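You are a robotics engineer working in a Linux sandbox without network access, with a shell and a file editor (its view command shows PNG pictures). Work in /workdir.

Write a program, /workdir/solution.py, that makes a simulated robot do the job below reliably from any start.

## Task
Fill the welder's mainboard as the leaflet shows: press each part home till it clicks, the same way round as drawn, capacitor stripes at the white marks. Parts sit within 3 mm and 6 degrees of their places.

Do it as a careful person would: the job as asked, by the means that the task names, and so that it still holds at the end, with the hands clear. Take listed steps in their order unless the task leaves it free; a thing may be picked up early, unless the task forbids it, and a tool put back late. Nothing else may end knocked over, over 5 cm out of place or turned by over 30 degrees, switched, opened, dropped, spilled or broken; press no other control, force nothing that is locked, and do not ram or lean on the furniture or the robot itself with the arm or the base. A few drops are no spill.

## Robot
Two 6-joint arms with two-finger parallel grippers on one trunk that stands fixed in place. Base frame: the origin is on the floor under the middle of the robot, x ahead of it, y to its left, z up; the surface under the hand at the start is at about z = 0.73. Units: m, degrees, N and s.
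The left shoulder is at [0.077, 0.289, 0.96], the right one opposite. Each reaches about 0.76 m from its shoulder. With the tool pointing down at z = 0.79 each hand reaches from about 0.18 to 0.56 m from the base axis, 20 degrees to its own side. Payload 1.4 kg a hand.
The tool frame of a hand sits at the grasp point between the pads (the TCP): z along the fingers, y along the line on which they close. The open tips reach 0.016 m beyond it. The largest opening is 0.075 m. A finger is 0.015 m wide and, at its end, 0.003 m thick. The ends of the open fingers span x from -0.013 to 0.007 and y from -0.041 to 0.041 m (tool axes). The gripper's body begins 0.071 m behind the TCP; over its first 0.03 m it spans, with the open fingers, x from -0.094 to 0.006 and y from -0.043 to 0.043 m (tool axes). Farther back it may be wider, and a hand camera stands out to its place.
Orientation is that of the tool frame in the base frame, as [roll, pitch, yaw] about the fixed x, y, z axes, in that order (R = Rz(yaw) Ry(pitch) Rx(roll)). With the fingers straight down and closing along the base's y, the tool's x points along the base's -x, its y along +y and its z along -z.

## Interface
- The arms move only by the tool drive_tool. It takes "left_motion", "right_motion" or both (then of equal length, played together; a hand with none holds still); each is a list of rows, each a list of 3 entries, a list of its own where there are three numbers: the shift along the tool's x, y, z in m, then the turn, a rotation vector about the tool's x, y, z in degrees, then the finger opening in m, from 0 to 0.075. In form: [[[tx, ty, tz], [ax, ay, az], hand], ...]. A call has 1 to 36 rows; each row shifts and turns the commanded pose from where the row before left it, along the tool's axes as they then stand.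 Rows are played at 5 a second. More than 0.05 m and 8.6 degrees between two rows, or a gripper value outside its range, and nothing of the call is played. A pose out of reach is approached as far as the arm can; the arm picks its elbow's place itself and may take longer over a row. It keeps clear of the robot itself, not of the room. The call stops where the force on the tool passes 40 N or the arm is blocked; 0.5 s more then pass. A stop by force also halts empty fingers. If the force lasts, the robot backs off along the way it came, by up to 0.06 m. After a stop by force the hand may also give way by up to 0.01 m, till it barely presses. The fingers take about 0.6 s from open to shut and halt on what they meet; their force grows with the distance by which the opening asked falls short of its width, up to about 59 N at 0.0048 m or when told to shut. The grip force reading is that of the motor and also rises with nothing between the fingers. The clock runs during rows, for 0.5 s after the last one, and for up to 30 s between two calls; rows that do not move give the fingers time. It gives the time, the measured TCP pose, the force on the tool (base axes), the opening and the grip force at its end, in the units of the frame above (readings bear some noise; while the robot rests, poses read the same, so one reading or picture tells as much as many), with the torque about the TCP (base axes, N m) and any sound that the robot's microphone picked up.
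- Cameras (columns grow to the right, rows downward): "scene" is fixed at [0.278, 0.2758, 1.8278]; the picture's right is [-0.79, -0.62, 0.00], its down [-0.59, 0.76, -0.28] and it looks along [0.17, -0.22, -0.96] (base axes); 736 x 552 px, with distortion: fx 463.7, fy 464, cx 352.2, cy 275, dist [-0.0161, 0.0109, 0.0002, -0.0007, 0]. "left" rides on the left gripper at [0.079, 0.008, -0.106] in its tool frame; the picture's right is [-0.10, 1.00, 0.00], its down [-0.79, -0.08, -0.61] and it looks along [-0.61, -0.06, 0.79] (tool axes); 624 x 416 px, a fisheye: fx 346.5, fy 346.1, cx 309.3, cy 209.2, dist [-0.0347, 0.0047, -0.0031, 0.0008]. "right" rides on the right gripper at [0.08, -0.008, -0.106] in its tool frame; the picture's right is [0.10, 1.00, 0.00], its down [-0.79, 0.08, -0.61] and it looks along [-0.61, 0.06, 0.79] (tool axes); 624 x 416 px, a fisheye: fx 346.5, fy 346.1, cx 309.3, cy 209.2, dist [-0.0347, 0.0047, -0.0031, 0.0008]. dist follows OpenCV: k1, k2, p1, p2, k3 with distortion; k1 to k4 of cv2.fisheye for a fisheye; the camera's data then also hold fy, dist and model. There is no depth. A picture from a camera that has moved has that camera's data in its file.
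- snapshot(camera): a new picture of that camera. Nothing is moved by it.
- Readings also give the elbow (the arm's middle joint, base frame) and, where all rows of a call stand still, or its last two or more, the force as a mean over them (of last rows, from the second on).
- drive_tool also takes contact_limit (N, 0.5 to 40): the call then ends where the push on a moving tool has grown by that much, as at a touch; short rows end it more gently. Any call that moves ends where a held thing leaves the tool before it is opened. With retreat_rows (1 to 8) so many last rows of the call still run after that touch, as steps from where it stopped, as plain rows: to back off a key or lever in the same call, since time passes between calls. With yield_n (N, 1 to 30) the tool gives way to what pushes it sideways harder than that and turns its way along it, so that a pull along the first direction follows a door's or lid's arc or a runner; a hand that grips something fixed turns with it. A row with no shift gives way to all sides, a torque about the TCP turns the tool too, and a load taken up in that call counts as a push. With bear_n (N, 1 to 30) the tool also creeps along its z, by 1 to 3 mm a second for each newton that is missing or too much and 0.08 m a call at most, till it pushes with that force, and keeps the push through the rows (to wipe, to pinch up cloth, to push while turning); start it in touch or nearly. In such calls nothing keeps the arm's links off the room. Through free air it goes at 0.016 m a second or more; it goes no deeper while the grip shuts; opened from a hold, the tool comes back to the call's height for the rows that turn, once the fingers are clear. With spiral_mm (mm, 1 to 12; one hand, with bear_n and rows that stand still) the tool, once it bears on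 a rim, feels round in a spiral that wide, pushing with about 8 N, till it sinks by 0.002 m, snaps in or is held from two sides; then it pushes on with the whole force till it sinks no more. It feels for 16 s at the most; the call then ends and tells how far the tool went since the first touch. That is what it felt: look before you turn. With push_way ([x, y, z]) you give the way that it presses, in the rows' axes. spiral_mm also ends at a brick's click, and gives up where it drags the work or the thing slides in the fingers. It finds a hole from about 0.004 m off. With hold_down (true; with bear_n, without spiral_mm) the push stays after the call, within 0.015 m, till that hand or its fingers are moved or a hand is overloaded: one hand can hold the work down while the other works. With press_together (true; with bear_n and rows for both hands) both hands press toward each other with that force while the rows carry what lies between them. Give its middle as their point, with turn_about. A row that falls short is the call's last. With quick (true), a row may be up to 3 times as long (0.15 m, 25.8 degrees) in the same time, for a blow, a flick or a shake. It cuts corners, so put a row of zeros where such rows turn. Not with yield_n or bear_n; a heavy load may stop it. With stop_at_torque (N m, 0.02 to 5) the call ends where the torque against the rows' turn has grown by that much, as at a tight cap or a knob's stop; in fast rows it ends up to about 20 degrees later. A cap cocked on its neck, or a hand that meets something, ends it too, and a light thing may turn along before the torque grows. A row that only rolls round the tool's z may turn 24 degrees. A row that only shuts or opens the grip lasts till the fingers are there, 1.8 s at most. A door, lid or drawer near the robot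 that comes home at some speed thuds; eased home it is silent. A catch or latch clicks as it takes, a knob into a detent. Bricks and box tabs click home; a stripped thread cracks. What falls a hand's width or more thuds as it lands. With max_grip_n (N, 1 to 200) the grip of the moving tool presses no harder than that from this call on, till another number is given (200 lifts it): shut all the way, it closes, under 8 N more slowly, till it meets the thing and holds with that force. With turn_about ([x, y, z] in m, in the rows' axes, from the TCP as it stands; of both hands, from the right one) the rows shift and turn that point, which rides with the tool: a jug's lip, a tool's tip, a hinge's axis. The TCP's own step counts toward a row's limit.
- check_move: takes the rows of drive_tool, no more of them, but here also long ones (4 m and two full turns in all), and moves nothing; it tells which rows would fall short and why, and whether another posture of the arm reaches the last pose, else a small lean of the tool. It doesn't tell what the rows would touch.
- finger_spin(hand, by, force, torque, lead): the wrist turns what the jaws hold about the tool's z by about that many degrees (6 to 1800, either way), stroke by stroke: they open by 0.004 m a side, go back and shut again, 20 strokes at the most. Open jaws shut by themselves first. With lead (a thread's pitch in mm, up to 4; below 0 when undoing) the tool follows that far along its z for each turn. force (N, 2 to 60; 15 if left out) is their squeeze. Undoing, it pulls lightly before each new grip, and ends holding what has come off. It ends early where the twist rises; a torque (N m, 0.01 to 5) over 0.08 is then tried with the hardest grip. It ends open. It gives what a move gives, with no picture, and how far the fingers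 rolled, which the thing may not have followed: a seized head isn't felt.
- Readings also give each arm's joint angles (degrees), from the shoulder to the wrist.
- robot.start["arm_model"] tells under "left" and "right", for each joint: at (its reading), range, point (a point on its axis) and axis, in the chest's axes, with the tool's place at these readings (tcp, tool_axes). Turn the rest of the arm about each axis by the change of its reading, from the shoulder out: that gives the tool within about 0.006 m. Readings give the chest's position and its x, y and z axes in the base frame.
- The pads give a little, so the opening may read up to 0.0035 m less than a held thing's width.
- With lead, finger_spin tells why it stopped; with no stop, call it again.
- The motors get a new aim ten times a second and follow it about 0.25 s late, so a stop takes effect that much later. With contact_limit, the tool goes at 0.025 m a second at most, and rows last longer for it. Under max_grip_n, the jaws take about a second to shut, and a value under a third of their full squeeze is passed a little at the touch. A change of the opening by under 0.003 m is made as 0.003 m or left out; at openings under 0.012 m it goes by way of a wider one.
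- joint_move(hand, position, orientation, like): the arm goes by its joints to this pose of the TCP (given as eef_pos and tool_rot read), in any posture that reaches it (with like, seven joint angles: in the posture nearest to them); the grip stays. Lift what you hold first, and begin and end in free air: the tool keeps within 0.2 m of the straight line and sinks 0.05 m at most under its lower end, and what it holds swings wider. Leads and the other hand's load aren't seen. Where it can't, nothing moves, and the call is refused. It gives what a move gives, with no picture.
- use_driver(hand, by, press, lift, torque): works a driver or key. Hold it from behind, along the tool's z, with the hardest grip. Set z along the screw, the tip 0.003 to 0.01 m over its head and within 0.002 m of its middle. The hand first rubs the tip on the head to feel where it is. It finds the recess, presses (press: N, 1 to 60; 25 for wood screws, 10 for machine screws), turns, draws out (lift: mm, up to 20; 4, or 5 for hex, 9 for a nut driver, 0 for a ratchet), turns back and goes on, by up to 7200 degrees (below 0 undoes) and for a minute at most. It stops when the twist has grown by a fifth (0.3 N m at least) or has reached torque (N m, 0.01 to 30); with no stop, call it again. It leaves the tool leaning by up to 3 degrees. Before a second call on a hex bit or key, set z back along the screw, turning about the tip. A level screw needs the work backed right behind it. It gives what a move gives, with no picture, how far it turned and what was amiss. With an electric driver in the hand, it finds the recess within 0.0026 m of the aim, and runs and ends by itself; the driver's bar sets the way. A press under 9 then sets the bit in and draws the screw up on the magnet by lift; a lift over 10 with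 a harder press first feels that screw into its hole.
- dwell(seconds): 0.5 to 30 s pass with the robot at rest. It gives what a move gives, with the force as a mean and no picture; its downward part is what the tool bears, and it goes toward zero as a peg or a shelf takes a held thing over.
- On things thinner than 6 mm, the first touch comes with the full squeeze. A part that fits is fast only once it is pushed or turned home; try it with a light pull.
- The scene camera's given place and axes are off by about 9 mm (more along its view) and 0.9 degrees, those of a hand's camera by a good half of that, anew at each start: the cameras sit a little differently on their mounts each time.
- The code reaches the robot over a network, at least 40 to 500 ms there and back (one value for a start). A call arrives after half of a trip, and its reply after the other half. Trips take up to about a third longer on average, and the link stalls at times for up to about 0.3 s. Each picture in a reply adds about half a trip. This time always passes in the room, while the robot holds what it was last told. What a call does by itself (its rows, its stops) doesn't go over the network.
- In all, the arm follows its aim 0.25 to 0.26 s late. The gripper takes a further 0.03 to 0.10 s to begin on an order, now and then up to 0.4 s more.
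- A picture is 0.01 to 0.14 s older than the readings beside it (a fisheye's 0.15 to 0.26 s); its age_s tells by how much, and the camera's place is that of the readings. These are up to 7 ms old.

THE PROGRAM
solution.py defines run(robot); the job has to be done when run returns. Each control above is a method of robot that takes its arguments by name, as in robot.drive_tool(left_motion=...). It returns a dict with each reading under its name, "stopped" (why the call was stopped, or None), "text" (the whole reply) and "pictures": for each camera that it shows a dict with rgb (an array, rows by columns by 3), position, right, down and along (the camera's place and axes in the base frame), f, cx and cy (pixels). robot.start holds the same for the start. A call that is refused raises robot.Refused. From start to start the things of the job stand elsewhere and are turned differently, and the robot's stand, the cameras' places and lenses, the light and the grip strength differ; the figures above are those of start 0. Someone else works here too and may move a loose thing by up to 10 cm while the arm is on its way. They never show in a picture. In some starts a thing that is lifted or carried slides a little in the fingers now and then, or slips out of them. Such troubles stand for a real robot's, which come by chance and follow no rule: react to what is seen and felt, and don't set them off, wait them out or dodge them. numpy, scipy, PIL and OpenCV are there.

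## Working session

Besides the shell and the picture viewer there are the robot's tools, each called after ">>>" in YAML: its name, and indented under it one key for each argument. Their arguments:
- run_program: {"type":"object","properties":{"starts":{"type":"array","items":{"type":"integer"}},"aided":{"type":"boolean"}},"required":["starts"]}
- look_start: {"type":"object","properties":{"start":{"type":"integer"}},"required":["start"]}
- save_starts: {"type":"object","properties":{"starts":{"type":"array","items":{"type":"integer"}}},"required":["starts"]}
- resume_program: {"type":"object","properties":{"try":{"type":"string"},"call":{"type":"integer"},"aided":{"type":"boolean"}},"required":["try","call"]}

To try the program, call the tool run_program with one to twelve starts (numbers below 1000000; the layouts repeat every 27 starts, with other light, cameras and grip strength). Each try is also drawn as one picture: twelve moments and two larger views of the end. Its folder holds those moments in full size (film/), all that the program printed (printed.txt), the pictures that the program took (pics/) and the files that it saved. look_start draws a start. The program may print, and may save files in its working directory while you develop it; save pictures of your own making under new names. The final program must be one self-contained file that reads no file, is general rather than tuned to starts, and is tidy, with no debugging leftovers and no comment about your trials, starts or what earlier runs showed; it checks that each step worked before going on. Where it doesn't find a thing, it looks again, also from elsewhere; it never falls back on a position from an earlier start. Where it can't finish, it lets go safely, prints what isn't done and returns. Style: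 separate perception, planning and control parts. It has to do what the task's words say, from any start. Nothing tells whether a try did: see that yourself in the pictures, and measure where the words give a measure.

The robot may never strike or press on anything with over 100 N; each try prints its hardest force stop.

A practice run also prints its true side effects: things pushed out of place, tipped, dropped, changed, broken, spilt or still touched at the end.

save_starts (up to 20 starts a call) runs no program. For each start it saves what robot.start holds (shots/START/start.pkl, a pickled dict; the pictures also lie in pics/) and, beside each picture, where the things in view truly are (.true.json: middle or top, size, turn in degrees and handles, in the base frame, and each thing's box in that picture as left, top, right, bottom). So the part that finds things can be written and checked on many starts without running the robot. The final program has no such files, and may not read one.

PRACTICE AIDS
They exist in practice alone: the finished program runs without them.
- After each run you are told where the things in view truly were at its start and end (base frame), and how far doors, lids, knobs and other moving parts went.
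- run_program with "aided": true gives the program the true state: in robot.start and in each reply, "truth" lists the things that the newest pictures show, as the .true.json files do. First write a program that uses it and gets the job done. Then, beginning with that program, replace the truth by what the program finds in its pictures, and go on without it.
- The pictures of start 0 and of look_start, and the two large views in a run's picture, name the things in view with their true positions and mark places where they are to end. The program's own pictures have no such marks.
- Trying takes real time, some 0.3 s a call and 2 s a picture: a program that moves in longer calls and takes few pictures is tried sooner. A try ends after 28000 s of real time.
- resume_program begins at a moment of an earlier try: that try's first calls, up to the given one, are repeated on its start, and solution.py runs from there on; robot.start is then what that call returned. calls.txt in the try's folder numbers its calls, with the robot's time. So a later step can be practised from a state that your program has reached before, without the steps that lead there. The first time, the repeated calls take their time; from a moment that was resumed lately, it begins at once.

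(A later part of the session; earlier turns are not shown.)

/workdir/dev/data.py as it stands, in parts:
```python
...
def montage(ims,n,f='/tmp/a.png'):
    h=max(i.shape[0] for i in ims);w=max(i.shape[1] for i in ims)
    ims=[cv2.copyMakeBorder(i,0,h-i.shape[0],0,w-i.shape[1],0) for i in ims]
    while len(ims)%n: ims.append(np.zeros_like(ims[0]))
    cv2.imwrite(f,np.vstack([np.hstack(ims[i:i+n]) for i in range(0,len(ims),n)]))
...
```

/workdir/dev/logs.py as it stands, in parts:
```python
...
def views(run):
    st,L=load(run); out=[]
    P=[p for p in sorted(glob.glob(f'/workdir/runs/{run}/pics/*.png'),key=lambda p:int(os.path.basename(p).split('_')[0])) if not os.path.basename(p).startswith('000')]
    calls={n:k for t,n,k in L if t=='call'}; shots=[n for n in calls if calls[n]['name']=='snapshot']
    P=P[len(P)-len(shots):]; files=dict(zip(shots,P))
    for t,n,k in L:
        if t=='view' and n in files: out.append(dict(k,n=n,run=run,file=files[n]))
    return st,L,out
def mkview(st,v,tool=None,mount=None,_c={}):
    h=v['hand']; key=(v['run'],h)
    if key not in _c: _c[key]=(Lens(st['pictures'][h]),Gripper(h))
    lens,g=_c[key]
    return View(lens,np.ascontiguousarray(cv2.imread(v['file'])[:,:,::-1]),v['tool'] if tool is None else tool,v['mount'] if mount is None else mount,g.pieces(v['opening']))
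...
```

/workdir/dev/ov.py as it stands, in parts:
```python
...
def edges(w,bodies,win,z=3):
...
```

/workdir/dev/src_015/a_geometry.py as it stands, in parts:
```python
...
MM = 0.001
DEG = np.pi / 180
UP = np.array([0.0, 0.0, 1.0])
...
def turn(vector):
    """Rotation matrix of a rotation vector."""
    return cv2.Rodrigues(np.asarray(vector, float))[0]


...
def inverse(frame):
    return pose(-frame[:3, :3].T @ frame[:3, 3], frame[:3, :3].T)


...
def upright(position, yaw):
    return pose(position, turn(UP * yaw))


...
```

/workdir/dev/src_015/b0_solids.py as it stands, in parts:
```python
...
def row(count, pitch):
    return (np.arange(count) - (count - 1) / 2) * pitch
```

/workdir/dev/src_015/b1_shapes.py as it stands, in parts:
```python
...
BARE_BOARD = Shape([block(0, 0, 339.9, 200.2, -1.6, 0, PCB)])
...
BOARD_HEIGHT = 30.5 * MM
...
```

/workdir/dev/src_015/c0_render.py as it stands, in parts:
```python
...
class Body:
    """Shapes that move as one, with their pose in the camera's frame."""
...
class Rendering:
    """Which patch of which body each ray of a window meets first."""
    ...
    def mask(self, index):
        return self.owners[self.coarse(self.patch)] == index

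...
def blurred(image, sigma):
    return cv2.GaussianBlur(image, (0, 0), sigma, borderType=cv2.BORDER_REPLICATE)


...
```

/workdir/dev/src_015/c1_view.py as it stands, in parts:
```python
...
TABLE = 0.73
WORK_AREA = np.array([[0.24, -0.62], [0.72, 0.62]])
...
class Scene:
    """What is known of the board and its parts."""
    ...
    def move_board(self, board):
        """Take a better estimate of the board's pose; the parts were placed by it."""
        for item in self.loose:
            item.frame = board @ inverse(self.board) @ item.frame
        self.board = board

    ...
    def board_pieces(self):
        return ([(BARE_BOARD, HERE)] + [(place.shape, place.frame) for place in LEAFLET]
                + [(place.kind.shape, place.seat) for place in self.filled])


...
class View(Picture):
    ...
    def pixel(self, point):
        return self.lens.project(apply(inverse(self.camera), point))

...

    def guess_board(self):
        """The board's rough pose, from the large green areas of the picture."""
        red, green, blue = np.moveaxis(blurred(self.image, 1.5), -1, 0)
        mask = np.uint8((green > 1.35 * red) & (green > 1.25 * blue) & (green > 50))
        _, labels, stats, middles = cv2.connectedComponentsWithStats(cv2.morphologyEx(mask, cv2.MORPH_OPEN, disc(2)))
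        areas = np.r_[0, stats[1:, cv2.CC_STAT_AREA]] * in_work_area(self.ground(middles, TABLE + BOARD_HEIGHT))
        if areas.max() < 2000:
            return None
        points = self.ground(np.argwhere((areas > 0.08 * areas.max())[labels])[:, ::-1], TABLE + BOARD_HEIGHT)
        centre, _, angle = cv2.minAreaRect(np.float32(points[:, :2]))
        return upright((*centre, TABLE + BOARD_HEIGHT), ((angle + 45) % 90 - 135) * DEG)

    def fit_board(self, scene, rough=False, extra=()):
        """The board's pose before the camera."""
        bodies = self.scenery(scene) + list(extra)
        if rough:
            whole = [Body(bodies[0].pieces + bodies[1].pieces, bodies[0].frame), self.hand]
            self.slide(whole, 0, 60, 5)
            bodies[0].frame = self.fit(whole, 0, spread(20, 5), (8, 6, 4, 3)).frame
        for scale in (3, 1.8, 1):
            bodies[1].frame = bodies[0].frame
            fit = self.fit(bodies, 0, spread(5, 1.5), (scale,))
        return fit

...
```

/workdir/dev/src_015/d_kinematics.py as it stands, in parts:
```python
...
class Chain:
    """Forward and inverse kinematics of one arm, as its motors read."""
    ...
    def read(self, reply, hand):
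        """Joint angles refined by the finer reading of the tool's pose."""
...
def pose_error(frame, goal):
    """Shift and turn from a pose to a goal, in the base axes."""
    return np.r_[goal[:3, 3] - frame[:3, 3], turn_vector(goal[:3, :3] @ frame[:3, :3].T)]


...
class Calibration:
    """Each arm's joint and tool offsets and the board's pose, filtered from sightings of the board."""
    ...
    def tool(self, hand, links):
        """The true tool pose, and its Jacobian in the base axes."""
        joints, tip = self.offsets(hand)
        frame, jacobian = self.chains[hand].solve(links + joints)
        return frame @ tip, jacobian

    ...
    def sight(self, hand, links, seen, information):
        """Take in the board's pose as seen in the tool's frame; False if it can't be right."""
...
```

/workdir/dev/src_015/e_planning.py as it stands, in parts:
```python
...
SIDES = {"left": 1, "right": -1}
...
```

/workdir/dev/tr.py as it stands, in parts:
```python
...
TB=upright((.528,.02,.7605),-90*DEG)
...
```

```bash
cd /workdir/dev/src; cat g_job.py; cat ../log.py ../dv.py ../mk.sh ../final.sh
```

```text
# --------------------------------------------------------------------- Job

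TRAVEL, APPROACH, CREEP = 35 * MM, 12 * MM, 4 * MM
# Tool poses on the left side, as x, y, z, yaw and tilt.
PARKED = (0.32, 0.46, 0.96, 0, 0)
BOARD_VIEWS = ((0.36, 0.2, 0.96, -22, 14), (0.5, 0.1, 0.92, 0, 15))
TABLE_VIEWS = ((0.5, 0.3, 0.94, 0, 8), (0.49, 0.47, 0.94, 0, 8), (0.33, 0.46, 0.95, 0, 0), (0.34, 0.27, 0.95, 0, 0))
OTHER_VIEWS = ((0.33, 0.08, 0.95, 0, 0), (0.46, 0.05, 0.94, 0, 5), (0.43, 0.2, 0.95, -25, 8), (0.42, 0.38, 0.96, 25, 5))
AIM_LEEWAY = np.array([1.2 * MM, 1.2 * MM, 2.5 * MM, 1.3 * DEG, 1.3 * DEG, 0.6 * DEG])
GRASP_LEEWAY = np.array([1.8 * MM, 1.8 * MM, 1.3 * MM, 2 * DEG, 2 * DEG, 2 * DEG])
# How far from its corner, along and across, a part may seem to be when it is truly there.
CORNER_LEEWAY = np.array([2.5, 5.0]) * MM
# Newtons down and toward the corner, and degrees of pitch, as a part is pressed home.
PRESSES = ((13, 1, 0), (19, 0, 0), (25, 0, 0), (25, 0, -4), (28, 0, 8), (30, 0, -4))
ROUNDS = 8


def station(hand, view):
    x, y, z, yaw, tilt = view
    return tool_pose((x, SIDES[hand] * y, z), SIDES[hand] * yaw * DEG, tilt * DEG)


def pinched(kind, grip):
    """The nearest pose in the tool's frame in which a part lies squarely between the pads."""
    axis = 2 if kind is CAPACITOR else 0
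    along = grip[:3, axis]
    wanted = along * [1, 0, 1] if kind is CAPACITOR else along * [0, 1, 0]
    rotation = turn(np.cross(along, wanted / np.linalg.norm(wanted))) @ grip[:3, :3]
    return pose(apply(grip, kind.pinch) * [1, 0, 1] - rotation @ kind.pinch, rotation)


def grip_prior(kind, grip, slide, sink, pitch):
    """How far a held part may slide between the pads, sink, and pitch about them."""
    closing, up = np.eye(3)[1], grip[:3, 2]
    frame = pose(apply(grip, kind.pinch), np.c_[np.cross(closing, up), closing, up])
    return carried(spread((slide, 0.7, sink), (1, pitch, 5 if kind is CAPACITOR else 1)), inverse(frame) @ grip)


class Dropped(Exception):
    """The part has left the fingers."""


class Worker:
    """One arm with its camera, and the part that it holds."""

    def __init__(self, robot, planner, hand):
        self.hand, self.planner, self.calibration, self.scene = hand, planner, planner.calibration, planner.scene
        self.arm = Arm(robot, hand, self.calibration)
        self.eye = Eye(robot, self.arm)
        self.kind = self.grip = self.taken = None
        self.like = ""  #dev

    def carry_level(self):
        return self.scene.table() + BOARD_HEIGHT + CARRY_HEIGHT

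    def rise(self):
        """Straight up, till the fingers and what they hold are above everything."""
        arm = self.arm
        for _ in range(3):
            tool = arm.tool()
            lowest = tool[2, 3] - 16 * MM if self.kind is None else apply(tool @ self.grip, self.kind.shape.outline)[:, 2].min()
            if lowest < self.carry_level() - 10 * MM:
                with contextlib.suppress(Halted):
                    arm.glide((shifted(tool, UP * (self.carry_level() - lowest)), APPROACH))
        arm.correction = np.eye(4)
        arm.regain_step()

    def travel(self, spot):
        """Go to a station; False if the arm is stopped on the way."""
        self.rise()
        try:
            self.arm.glide((station(self.hand, spot), TRAVEL))
        except Halted:
            return False
        return True

    def survey(self, spots):
        """Look from these stations, to place the board and the parts."""
        arm, eye, scene = self.arm, self.eye, self.scene
        self.rise()
        arm.jaw = 0
        for spot in filter(self.travel, spots):
            view = eye.look()
            if spot == BOARD_VIEWS[0]:
                eye.settle_mount(view)
                view.hold(arm.tool(), eye.mount)
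            if scene.board is None:
                scene.board = view.guess_board()
            if scene.board is not None:
                self.sight_board(view, view.fit_board(scene, rough=True))
                if spot not in BOARD_VIEWS:
                    self.scan(view)

    def scan(self, view):
        """Bring the loose parts in a view up to date; gives those that are confirmed, and the new ones."""
        search, scene = Search(view, self.scene), self.scene
        confirmed = search.update()
        return confirmed, search.discover(standing_poses(KINDS, scene.table()), search.on_mat)

    def sight_board(self, view, fit):
        """Learn the arm's errors from the board's fit in a view."""
        seen = inverse(view.mount) @ fit.frame
        if fit.likeness > 0.55 and self.calibration.sight(self.hand, self.arm.links, seen, fit.information):
            self.scene.move_board(self.calibration.board)
            view.hold(self.arm.tool(), view.mount)

    def approach(self, plan):
        """Go over a part and look; False if things have changed since the plan was made."""
        arm, scene, item = self.arm, self.scene, plan.item
        self.rise()
        arm.jaw = WIDEST
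        lookout = self.planner.lookout(plan)
        arm.glide((at_height(lookout, self.carry_level() + 16 * MM), TRAVEL), (lookout, APPROACH))
        view = self.eye.look()
        self.sight_board(view, view.fit_board(scene))
        before = item.frame
        confirmed, new = self.scan(view)
        say("look", item in confirmed, [(i.kind.name, i.frame[:3, 3].round(3)) for i in new], mmdeg(pose_error(before, item.frame)), round(float(item.likeness), 2))  #dev
        return (item in confirmed and np.linalg.norm(item.frame[:3, 3] - before[:3, 3]) < 12 * MM
                and all(np.linalg.norm(other.centre() - item.centre()) > 0.12 for other in new))

    def close_in(self, plan, height):
        """Bring the open fingers to this height over their grasp, by sight; False if they don't get there."""
        arm, item, grasp = self.arm, plan.item, plan.grasp
        item.frame = upright(item.frame[:3, 3], yaw_of(item.frame))
        goal = shifted(item.frame @ grasp.tool, UP * height)
        arm.glide((shifted(goal, UP * 4 * MM), 8 * MM))
        flat = grasp.tips < 3 * MM
        if flat and not height:
            # The fingers end at the table, so a light touch tells its height.
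            arm.creep(shifted(goal, -6 * MM * UP))
            item.frame = at_height(item.frame, arm.tool()[2, 3] - grasp.tool[2, 3] + grasp.tips)
        view = self.eye.look()
        prior = spread((3, 3, 0.3 if flat else 2), (0.5, 0.5, 2))
        fit = view.fit_item(item, view.scenery(self.scene, item), prior, reach=14)
        note("down", kind=KINDS.index(item.kind), frame=fit.frame, height=height)  #dev
        say("down", mmdeg(pose_error(arm.tool(), goal)), mmdeg(pose_error(item.frame, fit.frame)), round(float(fit.likeness), 2))  #dev
        if fit.likeness < 0.4:
            return False
        item.frame = upright(fit.frame[:3, 3], yaw_of(fit.frame))
        goal = shifted(item.frame @ grasp.tool, UP * height)
        for _ in range(4):
            if not arm.steer(goal, GRASP_LEEWAY * [1, 1, 6 if height else 1, 1, 1, 1]):
                break
        return np.linalg.norm(pose_error(arm.tool(), goal)[:2 if height else 3]) < 5 * MM

    def pick(self, plan):
        """Take hold of a part that the hand has approached; False if the fingers don't get it."""
        arm, item, grasp = self.arm, plan.item, plan.grasp
        opening = grasp.width + 2 * plan.pick.gap
        arm.jaw = min(opening, WIDEST)
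        above = item.kind.size[2] + 22 * MM - grasp.tool[2, 3]
        if not (self.close_in(plan, above) and self.close_in(plan, 0)):
            return False
        grip = inverse(arm.tool()) @ item.frame
        arm.set_jaw(0)
        say("shut", round(arm.opening / MM, 1), mmdeg(pose_error(arm.tool(), item.frame @ grasp.tool)))  #dev
        if not (grasp.width - 5 * MM if plan.place else 2 * MM) < arm.opening < grasp.width + 3 * MM:
            arm.set_jaw(opening)
            return False
        self.scene.loose.remove(item)
        arm.sounds.clear()
        self.kind = item.kind
        self.grip = self.taken = pinched(item.kind, grip) if plan.place else grip
        note("taken", kind=KINDS.index(item.kind), taken=self.taken)  #dev
        return True

    def clicked(self):
        return self.arm.sounds[-1:] == ["snap"]

    def check_hold(self):
        if self.arm.opening < 2 * MM:
            raise Dropped

    def move_part(self, *legs):
        """Move the held part; a leg is a goal pose and a step length."""
        self.arm.glide(*[(goal @ inverse(self.grip), pace) for goal, pace in legs])
        self.check_hold()

    def part(self):
        return self.arm.tool() @ self.grip

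    def carry(self, goal):
        self.rise()
        self.check_hold()
        self.move_part((at_height(goal, self.carry_level()), TRAVEL))

    def let_go(self, opening):
        with contextlib.suppress(Halted):
            self.arm.set_jaw(opening)
        self.kind = self.grip = self.taken = None
        self.rise()

    def set_down(self, plan):
        """Stand the held part on the table."""
        arm = self.arm
        self.carry(plan.spot)
        with contextlib.suppress(Halted):
            self.move_part((shifted(plan.spot, UP * 12 * MM), APPROACH))
            for _ in range(2):
                arm.steer(shifted(plan.spot, UP * 10 * MM) @ inverse(self.grip), 1.5 * GRASP_LEEWAY)
            arm.creep(shifted(plan.spot, -3 * MM * UP) @ inverse(self.grip))
            arm.bear(self.grip[:3, 3], -4 * UP, -UP, rows=3)
            arm.relax()
        part = self.part()
        self.scene.loose.append(Item(self.kind, upright((*part[:2, 3], self.scene.table()), yaw_of(part))))
        self.let_go(plan.grasp.width + 2 * plan.drop.gap)

    def observe(self, learn=False):
        """Find the held part and the board in a new picture; the arm's pose is corrected to match."""
        arm, scene = self.arm, self.scene
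        self.check_hold()
        view = self.eye.look()
        board = view.fit_board(scene, extra=[Body([(self.kind.shape, HERE)], view.mount @ self.grip)])
        if board.likeness > 0.35:
            arm.correction = np.eye(4)
            if learn:
                self.sight_board(view, board)
            arm.correction = scene.board @ inverse(board.frame) @ view.mount @ inverse(arm.tool())
        view.hold(arm.tool(), view.mount)
        self.find_held(view)
        note("observe", kind=KINDS.index(self.kind), part=view.mount @ self.grip, board=board.frame, filled=[LEAFLET.index(p) for p in scene.filled], grip=self.taken, sboard=scene.board)  #dev
        self.like = f"b{board.likeness:.2f} " + self.like  #dev

    def find_held(self, view):
        """Where the part sits between the fingers: as it was taken, unless another pose matches much better."""
        kind, others = self.kind, view.scenery(self.scene)

        def fitted(grip, leeway, reach=0):
            bodies = [Body([(kind.shape, HERE)], view.mount @ grip)] + others
            if reach:
                view.slide(bodies, 0, reach, 3)
            return view.fit(bodies, 0, grip_prior(kind, grip, *leeway), (5, 4, 2.5, 1.5, 1, 1), view.mount @ grip)

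        fit = fitted(self.taken, (0.2, 3, 0.03))
        self.like = f"p{fit.likeness:.2f} {step_between(self.taken, inverse(view.mount) @ fit.frame)[2] / MM:.1f}"  #dev
        if fit.likeness < 0.7:
            pitches = (0,) if kind is FUSE else (-25, 0, 25)
            slid = max((fitted(turned(self.taken, kind.pinch, [0, pitch * DEG, 0]), (5, 8, 0.03 if kind is FUSE else 10), 30)
                        for pitch in pitches), key=lambda fit: fit.likeness)
            self.like += f" free{slid.likeness:.2f} {mmdeg(step_between(self.taken, inverse(view.mount) @ slid.frame))[1:4]}"  #dev
            if slid.likeness > max(fit.likeness + 0.15, 0.65):
                fit, self.taken = slid, pinched(kind, inverse(view.mount) @ slid.frame)
                self.like += " SLIP"  #dev
        self.grip = inverse(view.mount) @ fit.frame

    def seat_error(self, place, point=np.zeros(3)):
        """How far a point of the held part is from where it belongs, in the board's axes."""
        return apply(inverse(self.scene.board @ place.seat) @ self.part(), point) - point

    def report(self, tag, place, entry):  #dev
        say(tag.ljust(6), (self.seat_error(place, entry.corner) / MM).round(1), (step_between(self.scene.board @ place.seat, self.part())[3:] / DEG).round(1), self.like, "SNAP" * self.clicked(), f"F{self.arm.reply[self.hand + '_force'][2]}" * (tag[0] == "F"))  #dev
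        self.like = ""  #dev

    def touch_down(self, place, entry):
        """Set the part's low corner down inside the socket."""
        arm, goal = self.arm, self.scene.board @ place.seat @ entry.frame
        for height, pace in ((20 * MM, APPROACH), (8 * MM, CREEP)):
            self.move_part((shifted(goal, UP * height + [2 * MM, 0, 0]), pace))
            self.observe()
            self.report("hover", place, entry)  #dev
        for _ in range(5):
            if not arm.nudge(self.grip, goal, 5 * MM, AIM_LEEWAY):
                break
        self.report("aim", place, entry)  #dev
        corner = apply(self.grip, entry.corner)
        arm.lower(corner, self.part()[2, 3] - goal[2, 3] + 2 * MM)
        arm.bear(corner, -2.5 * UP, -UP, rows=2)
        self.report("touch", place, entry)  #dev

    def sweep(self, place, entry):
        """Slide the part's low corner along both walls into the socket's corner; False if it isn't there."""
        arm, seat = self.arm, self.scene.board @ place.seat
        ways = [seat[:3, axis] * entry.sweep[axis] for axis in (1, 0) if entry.sweep[axis]]
        if not ways or self.clicked():
            return True
        for force in (4, 6.5):
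            for way in ways:
                goal = shifted(arm.tool(), way * (way @ seat[:3, :3] @ entry.short))
                push = force * way + 1.5 * (sum(ways) - way) * (way is not ways[0]) - 2.5 * UP
                arm.bear(apply(self.grip, entry.corner), push, way - 0.5 * UP, goal)
            self.observe()
            self.report("sweep", place, entry)  #dev
            beyond = (self.seat_error(place, entry.corner) * entry.sweep)[:2] / CORNER_LEEWAY
            if beyond.min() > -0.7 or beyond.max() > 1:
                break
        return beyond.max() < 1 and beyond.min() > -1.5

    def press(self, place, entry):
        """Right the part in its corner and press it home, harder and harder and at last rocking, till it clicks."""
        arm, seat, foot = self.arm, self.scene.board @ place.seat, self.grip[:3, 3]
        aside = seat[:3, :3] @ entry.sweep
        righted = turned(self.part(), entry.corner, pose_error(self.part(), seat)[3:])
        arm.bear(foot, -6 * UP + 2.5 * aside, -UP, righted @ inverse(self.grip), rows=8)
        self.report("F6", place, entry)  #dev
        for force, share, pitch in PRESSES:
            if self.clicked() or np.abs(self.seat_error(place)[:2]).max() > (7 + 0.4 * force) * MM:
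                break
            force = min(force, arm.strength(foot) * (1.3 if pitch > 0 else 1))
            rocked = turned(arm.tool(), foot, seat[:3, 0] * pitch * DEG)
            arm.bear(foot, -force * UP + share * aside, -UP, rocked if pitch else None)
            self.report(f"F{force:.0f}", place, entry)  #dev
        arm.relax()

    def seat(self, place, entry):
        """One try at a socket; a part that springs out again is pressed once more."""
        with contextlib.suppress(Halted):
            self.touch_down(place, entry)
            if self.sweep(place, entry):
                self.press(place, entry)
        with contextlib.suppress(Halted):
            if self.arm.sounds[-2:] == ["snap", "pop"]:
                self.press(place, entry)
        return self.clicked()

    def insert(self, plan):
        """Bring the held part home and let go of it; False if it is still in the hand."""
        place = plan.place
        self.carry(self.scene.board @ place.seat)
        self.observe(learn=True)
        for attempt in range(len(ENTRIES)):
            if self.seat(place, Entry(place.kind, plan.side, attempt)):
                say("RESULT", place.label, attempt)  #dev
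                self.scene.filled.append(place)
                self.let_go(plan.grasp.width + 2 * plan.drop.gap)
                if self.clicked():
                    return True
                self.scene.filled.remove(place)
                raise Dropped
            self.observe()  #dev
            self.report("end", place, Entry(place.kind, plan.side, attempt))  #dev
            self.rise()
            self.observe()
        return False


class Job:
    def __init__(self, robot):
        self.scene = Scene()
        self.planner = Planner(Calibration({hand: Chain(robot.start, hand) for hand in SIDES}), self.scene)
        self.workers = {hand: Worker(robot, self.planner, hand) for hand in SIDES}
        self.active = None

    def use(self, hand):
        """Only one arm at a time is over the table."""
        if self.active not in (None, hand):
            self.workers[self.active].travel(PARKED)
        self.active = hand
        return self.workers.get(hand)

    def begin(self):
        for hand, worker in self.workers.items():
            worker.arm.jump(worker.arm.reach(station(hand, PARKED))[0])
        for hand in reversed(SIDES):
            self.use(hand).survey(BOARD_VIEWS + TABLE_VIEWS)
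        say("missing", {kind.name: self.scene.missing(kind) for kind in KINDS if self.scene.missing(kind)})  #dev
        note("layout", board=self.scene.board, loose=[(KINDS.index(i.kind), i.frame) for i in self.scene.loose])  #dev

    def search(self, kind):
        """Look round till all parts of this kind are found."""
        for hand in sorted(SIDES, key=lambda hand: hand != self.active):
            for spot in TABLE_VIEWS + OTHER_VIEWS:
                self.use(hand).survey([spot])
                if self.scene.missing(kind) <= 0:
                    return

    def carry_out(self, plan):
        """Follow a plan; True if it ends with the part home."""
        worker = self.use(plan.hand)
        if not worker.approach(plan):
            return False
        self.planner.failed.append(plan)
        if not worker.pick(plan):
            return False
        if plan.place is None:
            self.planner.failed.pop()
            worker.set_down(plan)
        elif worker.insert(plan):
            return True
        else:
            say("RESULT", plan.place.label, "put back")  #dev
            worker.set_down(self.planner.put_back(plan))
        return False

    def fill(self, place):
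        """Bring a part into this place; False if that fails in every round."""
        self.planner.failed.clear()
        if place.kind is COVER and self.scene.filled != LEAFLET[:LEAFLET.index(place)]:
            return False
        for _ in range(ROUNDS):
            if self.scene.missing(place.kind) > 0:
                say("search")  #dev
                self.search(place.kind)
            plan = self.planner.plan(place)
            if plan is None:
                say("RESULT", place.label, "no plan")  #dev
                return False
            say("PLAN", place.label, plan.hand, "tilt", round(plan.grasp.tilt / DEG), "side", plan.side, "cost", round(plan.cost, 1), plan.item.frame[:3, 3].round(3), "DETOUR" * (plan.place is None))  #dev
            try:
                if self.carry_out(plan):
                    return True
            except (Dropped, Halted) as trouble:
                say("RESULT", place.label, type(trouble).__name__)  #dev
                worker = self.workers[plan.hand]
                if worker.kind and worker.arm.opening > 2 * MM:
                    with contextlib.suppress(Dropped, Halted):
                        worker.set_down(self.planner.put_back(plan) if plan.place else plan)
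                worker.let_go(max(worker.arm.jaw, WIDEST / 2))
        return False


def run(robot):
    job = Job(robot)
    job.begin()
    undone = [place.label for place in LEAFLET if not job.fill(place)]
    job.use(None)
    print("Not seated: " + ", ".join(undone) if undone else "All parts are seated.")


import pickle as _pk, time as _time, traceback as _tb
_LOG=[]; _N=[0]
def note(tag,**k): _LOG.append((tag,_N[0],k))
_TXT=[]
np.set_printoptions(suppress=True,linewidth=200,legacy='1.25') if int(np.__version__[0])>1 else np.set_printoptions(suppress=True,linewidth=200)
def mmdeg(error): return (error * np.repeat([1 / MM, 1 / DEG], 3)).round(1)
def say(*a):
    _TXT.append(f'{_N[0]:4d} '+' '.join(map(str,a)))
    with open('say.txt','a') as f: f.write(_TXT[-1]+'\n')
class _Rec:
    def __init__(s,robot): s.r=robot; s.start=robot.start; s.Refused=robot.Refused
    def __getattr__(s,name):
        def call(**k):
            rep=getattr(s.r,name)(**k); _N[0]+=1
            note('call',name=name,args=k,reply={a:({c:{x:y for x,y in p.items() if x!='rgb'} for c,p in b.items()} if a=='pictures' and b else b) for a,b in rep.items()})
            return rep
        return call
_view=Eye.view
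def _v(s,data):
    v=_view(s,data); v.n=_N[0]; note('view',hand=s.arm.hand,tool=s.arm.tool(),mount=s.mount,opening=s.arm.opening,links=s.arm.links,joints=s.arm.joints,command=s.arm.command); return v
Eye.view=_v
_run=run
def run(robot):
    t=_time.process_time()
    try: _run(_Rec(robot))
    finally:
        _pk.dump((robot.start,_LOG),open('log.pkl','wb')); print('cpu',round(_time.process_time()-t),' '.join(l.split('RESULT')[1].strip().replace(' ',':') for l in _TXT if 'RESULT' in l and not l.endswith(' 0')))


ROUNDS = 4
_fill = Job.fill
def _limited(self, place):
    if _N[0] > 1150:
        return False
    return _fill(self, place)
Job.fill = _limited
#!/bin/bash
# usage: mk.sh [extra files]  -> dev build of solution.py
cd /workdir/dev; cat src/*.py "$@" log.py > ../solution.py; python3 -m py_compile ../solution.py
#!/bin/bash
cd /workdir/dev; cat src/*.py | grep -v '#dev$' > ../solution.py; python3 -m py_compile ../solution.py
```

```bash
cd /workdir; ls runs | tail -20; head -60 runs/015_start8/say.txt; cat dev/logs.py dev/ov.py dev/tr.py dev/data.py dev/lib.py
```

```text
011_start3
011_start4
012_start0
013_start0
013_start1
013_start2
013_start3
014_start0
015_start10
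015_start11
015_start12
015_start13
015_start14
015_start15
015_start16
015_start5
015_start6
015_start7
015_start8
015_start9
  29 missing {'snubber': -1}
  29 PLAN F1 left tilt 20 side 0 cost 0.9 [0.468 0.341 0.729] 
  31 look True [] [11.7 -4.5 -6.   0.1 -0.3 -0.4] 0.59
  31 PLAN F1 left tilt 20 side 0 cost 0.9 [0.48  0.336 0.723] 
  34 look True [] [ 2.7  0.9 -2.2  0.3 -0.5  5.3] 0.65
  36 down [ 0.9  1.  -3.1  0.2 -0.4  0.4] [ 4.6 -0.2 -0.1  0.3 -0.1 -3.1] 0.37
  36 PLAN F1 left tilt 25 side 0 cost 3.0 [0.483 0.337 0.721] 
  39 look True [] [ 0.1  0.9 -0.8  0.3 -0.4 -0. ] 0.59
  41 down [ 1.2  0.4 -3.6 -0.1  0.   0.4] [ 5.9  0.1 -0.2  0.4 -0.1 -3.8] 0.42
  45 down [-1.1  0.1 -4.1 -0.1  0.2  0. ] [-4.5 -8.1 -0.3  0.1 -0.2  1.4] 0.18
  45 PLAN F1 left tilt 20 side 0 cost 5.5 [0.367 0.212 0.729] 
  48 look False [('fuse', array([0.441, 0.073, 0.73 ]))] [0. 0. 0. 0. 0. 0.] 0.92
  48 PLAN F2 left tilt 15 side 0 cost 0.3 [0.481 0.34  0.725] 
  51 look True [] [ 1.  -3.2 -3.7  0.2  0.  -2.4] 0.74
  53 down [-0.3 -2.3 -5.8 -0.2  0.5 -0.2] [ 5.6 -0.6 -0.1  0.2  0.  -2. ] 0.54
  57 down [ 3.3 -1.4 -5.6 -0.  -0.6 -0.2] [-3.2 -1.9 -0.4  0.2  0.  -3. ] 0.4
  57 PLAN F2 left tilt 25 side 0 cost 3.0 [0.488 0.337 0.727] 
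  60 look True [] [-5.   1.4 -6.   0.4 -0.3  0.5] 0.68
  62 down [-0.9  1.8 -3.1 -0.1 -0.2  0.3] [ 5.  -0.9 -0.2  0.5  0.  -4.1] 0.41
  66 down [-1.   0.3 -3.3 -0.1  0.2  0.3] [-1.6 -5.9 -0.2 -0.4 -0.3  2.3] 0.17
  66 PLAN F2 left tilt 20 side 0 cost 4.1 [0.487 0.337 0.725] 
  69 look True [] [-6.1 -0.6 -2.3  0.3 -0.3  3.6] 0.62
  71 down [-0.8 -0.8 -4.   0.1  0.1 -0.1] [ 3.5 -0.6 -0.2  0.5 -0.  -4.6] 0.42
  76 down [-1.5 -0.5 -2.7 -0.1  0.4 -0. ] [-0.6 -1.  -0.8  0.3 -0.1 -2.1] 0.41
  78 shut 36.9 [-0.6  0.3  0.6 -0.1 -0.2  0.4]
  83 hover  [-1.5 -0.8 23.6] [-0.3  3.  -2.1] b0.18 p0.48 -0.3 free0.48 [ 0.6 -0.8 -0. ]  
  85 hover  [-0.6  2.8 11.7] [ 0.  -0.5  0.1] b0.15 p0.33 -0.2 free0.42 [ 0.9 -1.1 -0. ]  
  86 aim    [-1.4  2.9  8.9] [-0.1 -0.3 -0. ]   
  88 touch  [ 1.8 -3.4 -7.3] [-1.8 -1.3 -0.1]   
  89 F6     [  7.3 -14.  -25.4] [-2.5 -1.2 -0.1]   F-1.0
  91 end    [  6.3 -13.8 -24.8] [-2.5 -1.6  0.4] b0.27 p0.00 -0.0 free0.00 [-0. -0.  0.]  
  95 hover  [-0.8  3.4 20.8] [ 0.  -1.8  1. ] b0.14 p0.55 -0.6 free0.57 [ 1.9 -2.1 -0. ]  
  97 hover  [-3.3  1.6 12.3] [ 0.  -0.2  0. ] b0.15 p0.53 -0.4 free0.51 [-0.6  0.1  0. ]  
  98 aim    [-0.8  1.2  8.5] [ 0.3 -0.8  0. ]   
 100 touch  [  4.3  -6.8 -10. ] [-1.8 -2.  -0. ]   
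 101 F6     [ 10.1 -17.7 -27.6] [-2.2 -1.  -0. ]   F-1.0
 103 end    [ 10.  -17.  -27.8] [-2.1  0.6 -1.3] b0.25 p0.97 -0.5  
 107 hover  [-1.3  4.2 23.5] [ 0.6 -2.1  2.2] b0.16 p0.48 -0.5 free0.54 [ 3.4 -3.3 -0. ]  
 109 hover  [-3.8  1.5 12.7] [0.3 0.6 0.1] b0.17 p0.53 -0.4 free0.58 [ 0.7 -1.  -0. ]  
 112 aim    [-0.7  1.3  7.6] [ 0.1 -0.3 -0.1]   
 114 touch  [ 3.4 -5.  -6.7] [-1.6 -1.3 -0. ]   
 115 F6     [  9.6 -19.9 -24.7] [-2.8 -1.5  0. ]   F-1.1
 117 end    [  8.3 -19.8 -30.7] [-2.6  1.5 -2.4] b0.22 p0.76 -6.6  
 119 RESULT F2 put back
 126 PLAN F2 left tilt 15 side 0 cost 6.3 [0.439 0.32  0.73 ] 
 128 look True [('fuse', array([0.377, 0.211, 0.73 ]))] [-2.1  2.6 -5.4  0.1 -0.3 10.4] 0.63
 130 down [ 1.6  0.5 -3.2 -0.1  0.   0.2] [ 2.9 -2.3 -0.2  0.1 -0.1 -2.3] 0.4
 134 down [-1.6 -0.8 -1.6  0.1  0.3  0. ] [ 0.   0.5 -0.4  0.1 -0.  -1.8] 0.25
 134 PLAN D1 left tilt 30 side 1 cost 0.5 [0.356 0.266 0.729] 
 137 look True [] [ 2.4  2.5 -4.3 -0.1 -0.   0. ] 0.92
 139 down [ 1.  -0.3 -3.  -0.1 -0.4 -0.2] [ 4.4 -1.  -1.7  0.3  2.  -1.9] 0.92
 142 down [ 0.3  1.5 -3.3  0.1 -0.3  0.3] [ 1.4 -0.6  0.3  0.3  1.9 -0.4] 0.92
 144 shut 33.3 [-1.2 -0.6 -0.3 -0.5  0.3 -0.1]
 149 hover  [-4.3 -2.2 26.8] [-7.   4.8  0.1] b0.12 p0.77 0.5  
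 151 hover  [-5.4 -2.3 15. ] [-6.8  4.1  0.2] b0.10 p0.84 0.5  
 152 aim    [-4.3 -2.5 10.2] [-6.9  3.8 -0.1]   
 154 touch  [-3.3 -5.6  2.1] [-7.7  3.6 -0.2]   
 157 sweep  [23.5 24.6  2.1] [-3.2  2.8 -2.1] b0.12 p0.82 0.4  
 158 end    [23.5 24.6  2. ] [-3.2  2.9 -2.1] b0.11 p0.82 0.4  
 163 hover  [-3.  -8.2 16.1] [-7.7  4.1  0.6] b0.10 p0.79 0.4  
from lib import *
import os
def views(run):
    st,L=load(run); out=[]
    P=[p for p in sorted(glob.glob(f'/workdir/runs/{run}/pics/*.png'),key=lambda p:int(os.path.basename(p).split('_')[0])) if not os.path.basename(p).startswith('000')]
    calls={n:k for t,n,k in L if t=='call'}; shots=[n for n in calls if calls[n]['name']=='snapshot']
    P=P[len(P)-len(shots):]; files=dict(zip(shots,P))
    for t,n,k in L:
        if t=='view' and n in files: out.append(dict(k,n=n,run=run,file=files[n]))
    return st,L,out
def mkview(st,v,tool=None,mount=None,_c={}):
    h=v['hand']; key=(v['run'],h)
    if key not in _c: _c[key]=(Lens(st['pictures'][h]),Gripper(h))
    lens,g=_c[key]
    return View(lens,np.ascontiguousarray(cv2.imread(v['file'])[:,:,::-1]),v['tool'] if tool is None else tool,v['mount'] if mount is None else mount,g.pieces(v['opening']))
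def up(a): return np.clip(a,0,255).astype(np.uint8)[::-1,::-1,::-1]
from logs import *
def obs(run):
    st,L,V=views(run); byn={v['n']:v for v in V}; out=[]
    for t,n,k in L:
        if t=='observe' and n in byn: out.append(dict(byn[n],**k))
    return st,out
def edges(w,bodies,win,z=3):
    x0,y0,x1,y1=win
    im=cv2.resize(np.clip(w.image[y0:y1,x0:x1],0,255).astype(np.uint8),None,fx=z,fy=z,interpolation=cv2.INTER_CUBIC)
    w.lens.rays.setdefault(z,None)
    if w.lens.rays[z] is None: w.lens.rays[z]=w.lens.grid(z)
    r=Rendering(w.lens,bodies,np.array(win),w.up,z); P=r.patch
    e=np.zeros(P.shape,bool); e[1:]|=P[1:]!=P[:-1]; e[:,1:]|=P[:,1:]!=P[:,:-1]
    o=im.copy(); own=r.owners[P]; o[e]=(0,255,255); o[e&(own==0)]=(255,0,255)
    g=lambda a:(255*(a/255.)**.7).astype(np.uint8)
    return up(g(im)),up(g(o))
def bodies_of(w,o):
    sc=Scene(); sc.filled=[LEAFLET[i] for i in o['filled']]
    return [Body([(KINDS[o['kind']].shape,HERE)],o['part']),Body(sc.board_pieces(),o['board']),w.hand]
def show(st,o,half=(80,70),z=3):
    w=mkview(st,o); b=bodies_of(w,o); c=w.lens.project(apply(o['part'],[0,0,.012])).astype(int)
    c=np.clip(c,half,w.lens.size-half); return edges(w,b,np.r_[c-half,c+half],z)
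if __name__=='__main__':
    ims=[]
    for a in sys.argv[1:]:
        s,n=a.split(':'); st,O=obs(s if '_' in s else f'010_start{s}'); o=min(O,key=lambda o:abs(o['n']-int(n))); print(o['n'],KINDS[o['kind']].name); ims+=show(st,o)
    montage(ims,4)
from ov import *
NM={'bus capacitor':CAPACITOR,'auxiliary transformer':TRANSFORMER,'mains choke':CHOKE,'plug-in relay':RELAY,'diode bridge':BRIDGE,'clip-on heat sink':HEAT_SINK,'gate driver card':CARD,'board fuse':FUSE,'fuse cover':COVER,'snubber capacitor':SNUBBER}
TB=upright((.528,.02,.7605),-90*DEG)
def truths(run):
    st,L=load(run); out={}
    for t,n,k in L:
        if t=='call' and k['name']=='snapshot' and 'truth' in k['reply']: out[n]=k['reply']['truth']
    return out
if __name__=='__main__':
  for s in (0,1,3,4):
    run=f'011_start{s}'; st,O=obs(run); T=truths(run)
    if s==0: print(T[O[3]['n']][:2] if isinstance(T[O[3]['n']],list) else T[O[3]['n']])
    print({o['name'] for t in T.values() for o in t})
    R={}
    for o in O:
        kind=KINDS[o['kind']]; est=TB@inverse(o['board'])@o['part']; c=apply(est,kind.middle); cam=(TB@inverse(o['board']))[:3,3]
        C=[t for t in T[o['n']] if NM.get(t['name']) is kind]
        if not C: continue
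        t=min(C,key=lambda t:np.linalg.norm(t['centre']-c)); d=(c-t['centre'])*1e3
        if np.linalg.norm(d)>20: continue
        ray=(c-cam)/np.linalg.norm(c-cam); side=np.cross(UP,ray); side/=np.linalg.norm(side)
        R.setdefault(kind.name,[]).append([d@ray,d@side,d@np.cross(ray,side),yaw_of(est)/DEG-t['yaw'],lean_of(est)/DEG-t['tilt']])
    for k,v in R.items(): print(s,k.ljust(14),len(v),np.median(v,0),np.std(v,0))
import pickle,numpy as np,cv2
def load(run):
    return pickle.load(open(f'/workdir/runs/{run}/log.pkl','rb'))
def bgr(p): return np.ascontiguousarray(p['rgb'][:,:,::-1])
def montage(ims,n,f='/tmp/a.png'):
    h=max(i.shape[0] for i in ims);w=max(i.shape[1] for i in ims)
    ims=[cv2.copyMakeBorder(i,0,h-i.shape[0],0,w-i.shape[1],0) for i in ims]
    while len(ims)%n: ims.append(np.zeros_like(ims[0]))
    cv2.imwrite(f,np.vstack([np.hstack(ims[i:i+n]) for i in range(0,len(ims),n)]))
def plot(series,W=300,H=260,title='',dots=True,xl=None,yl=None):
    im=np.full((H,W,3),255,np.uint8); X=np.concatenate([s[0] for s in series]); Y=np.concatenate([s[1] for s in series])
    x0,x1=xl or (X.min(),X.max()); y0,y1=yl or (Y.min(),Y.max()); cols=[(200,0,0),(0,0,220),(0,150,0),(200,0,200),(0,150,200),(150,150,0),(0,0,0),(120,120,120)]
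    f=lambda x,y:(int(8+(x-x0)/(x1-x0+1e-12)*(W-16)),int(H-8-(y-y0)/(y1-y0+1e-12)*(H-26)))
    cv2.line(im,f(x0,0),f(x1,0),(200,200,200)); cv2.line(im,f(0,y0),f(0,y1),(200,200,200))
    for k,(x,y) in enumerate(series):
        P=np.array([f(*p) for p in zip(x,y)]); cv2.polylines(im,[P],False,cols[k%8],1,cv2.LINE_AA)
        if dots:
            for p in P: cv2.circle(im,tuple(int(a) for a in p),1,cols[k%8],-1)
    cv2.putText(im,f'{title} x{x0:.1f}..{x1:.1f} y{y0:.2f}..{y1:.2f}',(2,11),0,.38,(0,0,0)); cv2.rectangle(im,(0,0),(W-1,H-1),(0,0,0)); return im
import glob,pickle,sys
for _f in sorted(glob.glob('/workdir/dev/src/*.py')): exec(compile(open(_f).read(),_f,'exec'))
from data import *
np.set_printoptions(precision=2,suppress=True,linewidth=220)
```

```bash
cd /workdir/dev; export OMP_NUM_THREADS=1; cat > rs.py <<'E'
from tr import *
def mmdeg(e): return (e*np.repeat([1/MM,1/DEG],3)).round(1)
def replay(run,nmax=29,show=False):
    st,L,V=views(run); cal=Calibration({h:Chain(st,h) for h in SIDES}); sc=Scene(); ims=[]
    for v in V:
        if v['n']>nmax: break
        h=v['hand']; w=mkview(st,v,tool=cal.tool(h,v['links'])[0])
        if sc.board is None: sc.board=w.guess_board(); print('guess',mmdeg(pose_error(TB,sc.board)))
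        fit=w.fit_board(sc,rough=True); seen=inverse(w.mount)@fit.frame
        ok=fit.likeness>.55 and cal.sight(h,v['links'],seen,fit.information)
        print(v['n'],h,round(fit.likeness,2),fit.support,ok,mmdeg(pose_error(sc.board,w.camera@fit.frame)),(cal.state[cal.slots[h]][:6]/DEG).round(1))
        if ok: sc.move_board(cal.board)
        if show: ims.append(cv2.resize(edges(w,[Body(sc.board_pieces(),fit.frame),w.hand],w.whole,1)[1],None,fx=.8,fy=.8))
    if show: montage(ims,3)
if __name__=='__main__': replay(sys.argv[1],show=True)
E
python3 rs.py 015_start8
```

```text
guess [ 24.9  63.2   0.    0.    0.  -35.7]
6 right 0.2 5598 False [66.3 -4.1 -4.5  8.6  3.7 -1.8] [0. 0. 0. 0. 0. 0.]
8 right 0.05 20511 False [ 51.7 -38.2  19.9  -1.7  -6.    0.7] [0. 0. 0. 0. 0. 0.]
10 right 0.1 12640 False [ 66.6 -61.    0.6  -2.5  -0.9  -0.4] [0. 0. 0. 0. 0. 0.]
12 right 0.12 6535 False [ 67.4 -90.1   0.8 -18.7 -18.8   2.2] [0. 0. 0. 0. 0. 0.]
14 right 0.07 8480 False [ 82.1 -69.8  18.3  -9.9 -24.1   1.4] [0. 0. 0. 0. 0. 0.]
16 right 0.19 7409 False [11.1 55.  74.1 -4.9  4.2  6.2] [0. 0. 0. 0. 0. 0.]
19 left 0.13 10620 False [-37.4 -63.8  22.9   7.3   2.5   5.6] [0. 0. 0. 0. 0. 0.]
21 left 0.09 24735 False [33.3 -2.7 24.7 -2.1 -2.3 -2.4] [0. 0. 0. 0. 0. 0.]
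23 left 0.13 15260 False [-54.2 -30.3  -3.6  -0.2   9.2  -3. ] [0. 0. 0. 0. 0. 0.]
25 left 0.1 7899 False [-72.4  14.   22.2  -4.4   5.1  -0.9] [0. 0. 0. 0. 0. 0.]
27 left 0.2 7831 False [  -8.3   67.  -136.8    9.7   14.4   -2.1] [0. 0. 0. 0. 0. 0.]
29 left 0.1 12056 False [-46.   -7.   42.8   5.1   2.3   2.9] [0. 0. 0. 0. 0. 0.]
```

View /tmp/a.png

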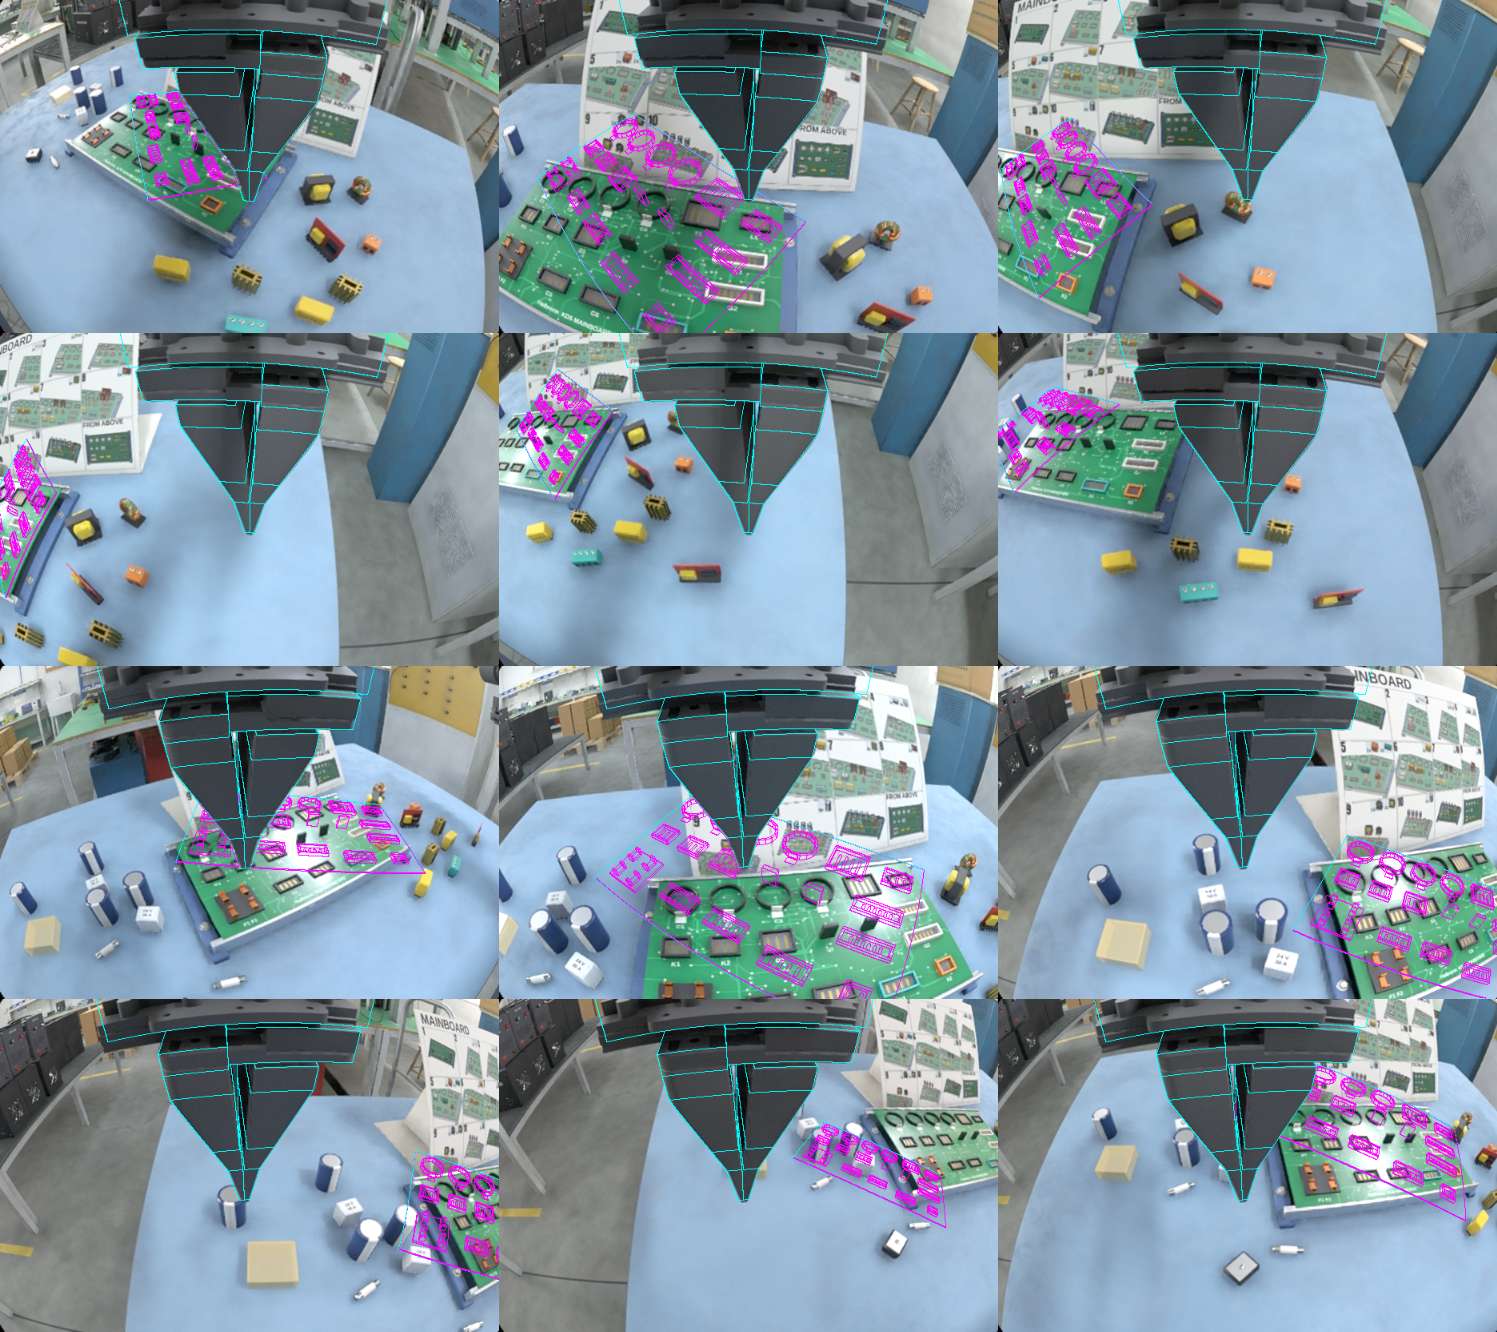

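```bash
cd /workdir/dev; export OMP_NUM_THREADS=1; python3 - <<'E'
import re
s=open('src/c1_view.py').read()
a=s.index('    def guess_board(self):'); b=s.index('    def fit_board(')
s=s[:a]+'''    def guess_board(self):
        """The board's rough pose: where a rectangle of its size takes in the most green and the least mat."""
        red, green, blue = np.moveaxis(blurred(self.image, 1.5), -1, 0)
        votes = np.float32((green > 1.25 * red) & (green > 1.15 * blue)) - ((blue > 1.25 * red) & (blue > 1.1 * green))
        votes[Rendering(self.lens, [self.hand], self.whole, self.up, 1).mask(0)] = 0
        cell, height = 4 * MM, TABLE + BOARD_HEIGHT
        points = np.dstack(np.meshgrid(*(np.arange(*span, cell) for span in WORK_AREA.T), height))
        plan = cv2.remap(votes, np.float32(self.pixel(points)), None, cv2.INTER_LINEAR)
        offsets = np.dstack(np.meshgrid(row(101, cell), row(101, cell), 0))
        guesses = []
        for yaw in np.arange(-135, -45, 2) * DEG:
            inside = (np.abs(offsets @ turn(UP * yaw)) <= np.ptp(BARE_BOARD.outline, axis=0) / 2).all(axis=-1)
            score = cv2.filter2D(plan, -1, np.float32(inside), borderType=cv2.BORDER_CONSTANT)
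            guesses.append((score.max(), upright(points[np.unravel_index(score.argmax(), score.shape)], yaw)))
        return max(guesses, key=lambda guess: guess[0])[1]

'''+s[b:]
open('src/c1_view.py','w').write(s)
E
cat > rs2.py <<'E'
from rs import *
for run in sorted(glob.glob('../runs/015_*'))+sorted(glob.glob('../runs/013_*')):
    run=os.path.basename(run); st,L,V=views(run); cal=Calibration({h:Chain(st,h) for h in SIDES})
    for v in [V[0],V[1],V[6],V[7]]:
        sc=Scene(); w=mkview(st,v,tool=cal.tool(v['hand'],v['links'])[0]); sc.board=w.guess_board(); fit=w.fit_board(sc,rough=True)
        print(run[4:],v['n'],round(fit.likeness,2),mmdeg(pose_error(TB,sc.board))[[0,1,5]],end=' | ')
    print()
E
python3 rs2.py
```

```text
start10 6 0.79 [-20.  -8.   3.] | start10 8 0.84 [-16.  -4.   1.] | start10 19 0.8 [  8. -12.   3.] | start10 21 0.84 [  4. -24.   1.] | 
start11 6 0.72 [-4. -4.  1.] | start11 8 0.85 [-8.  0.  1.] | start11 19 0.81 [12.  4.  1.] | start11 21 0.83 [12. -4.  1.] | 
start12 6 0.67 [ 4. -4. -3.] | start12 8 0.85 [-4.  4. -3.] | start12 19 0.79 [-32.   8.  -7.] | start12 21 0.85 [-20.  16.  -7.] | 
start13 6 0.76 [12. -4. -1.] | start13 8 0.84 [8. 4. 1.] | start13 19 0.82 [28.  4.  5.] | start13 21 0.83 [ 24. -20.   3.] | 
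start14 6 0.78 [-16.  -8.   7.] | start14 8 0.84 [ -8. -16.   5.] | start14 19 0.83 [-16.   0.  -7.] | start14 21 0.82 [-4.  8. -7.] | 
start15 6 0.75 [-24. -40.  -1.] | start15 8 0.85 [-28. -24.  -3.] | start15 19 0.77 [  8. -12.  -3.] | start15 21 0.83 [ 16. -12.  -5.] | 
start16 6 0.8 [ -4. -28.  -1.] | start16 8 0.84 [  0. -16.  -1.] | start16 19 0.77 [-4.  0.  1.] | start16 21 0.83 [-4. -4.  1.] | 
start5 6 0.77 [-28. -36.   5.] | start5 8 0.87 [-16. -32.   5.] | start5 19 0.81 [ 8. -8.  1.] | start5 21 0.8 [  4. -16.  -1.] | 
start6 6 0.75 [  4. -12.  -3.] | start6 8 0.84 [ 4.  0. -3.] | start6 19 0.82 [ 4. -4.  3.] | start6 21 0.83 [  4. -12.   3.] | 
start7 6 0.71 [28. 12. -3.] | start7 8 0.85 [24. 16.  1.] | start7 19 0.82 [20. -8.  3.] | start7 21 0.81 [ 16. -32.  -1.] | 
start8 6 0.65 [20. 28. -5.] | start8 8 0.86 [16. 20.  1.] | start8 19 0.8 [-20.  28.  -1.] | start8 21 0.76 [-12.  20.  -1.] | 
start9 6 0.73 [ 0. -8. -1.] | start9 8 0.84 [ 0.  0. -1.] | start9 19 0.76 [-12.  -4.  -3.] | start9 21 0.82 [-4.  0. -3.] | 
start0 6 0.79 [-20. -24.   3.] | start0 8 0.86 [-16. -16.   3.] | start0 19 0.82 [ 0. -4. -3.] | start0 21 0.82 [ 0.  0. -3.] | 
start1 6 0.75 [-12.  -4.   3.] | start1 8 0.85 [-8.  0.  3.] | start1 19 0.81 [-16.   4.   1.] | start1 21 0.79 [-12.  -4.   3.] | 
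start2 6 0.73 [20.  0. -3.] | start2 8 0.84 [16.  8. -3.] | start2 19 0.82 [ 20. -20.   1.] | start2 21 0.78 [ 16. -40.  -3.] | 
start3 6 0.76 [-24. -36.   3.] | start3 8 0.84 [-20. -24.   3.] | start3 19 0.82 [-12.  16.  -1.] | start3 21 0.82 [ 0.  4. -1.] | 
```

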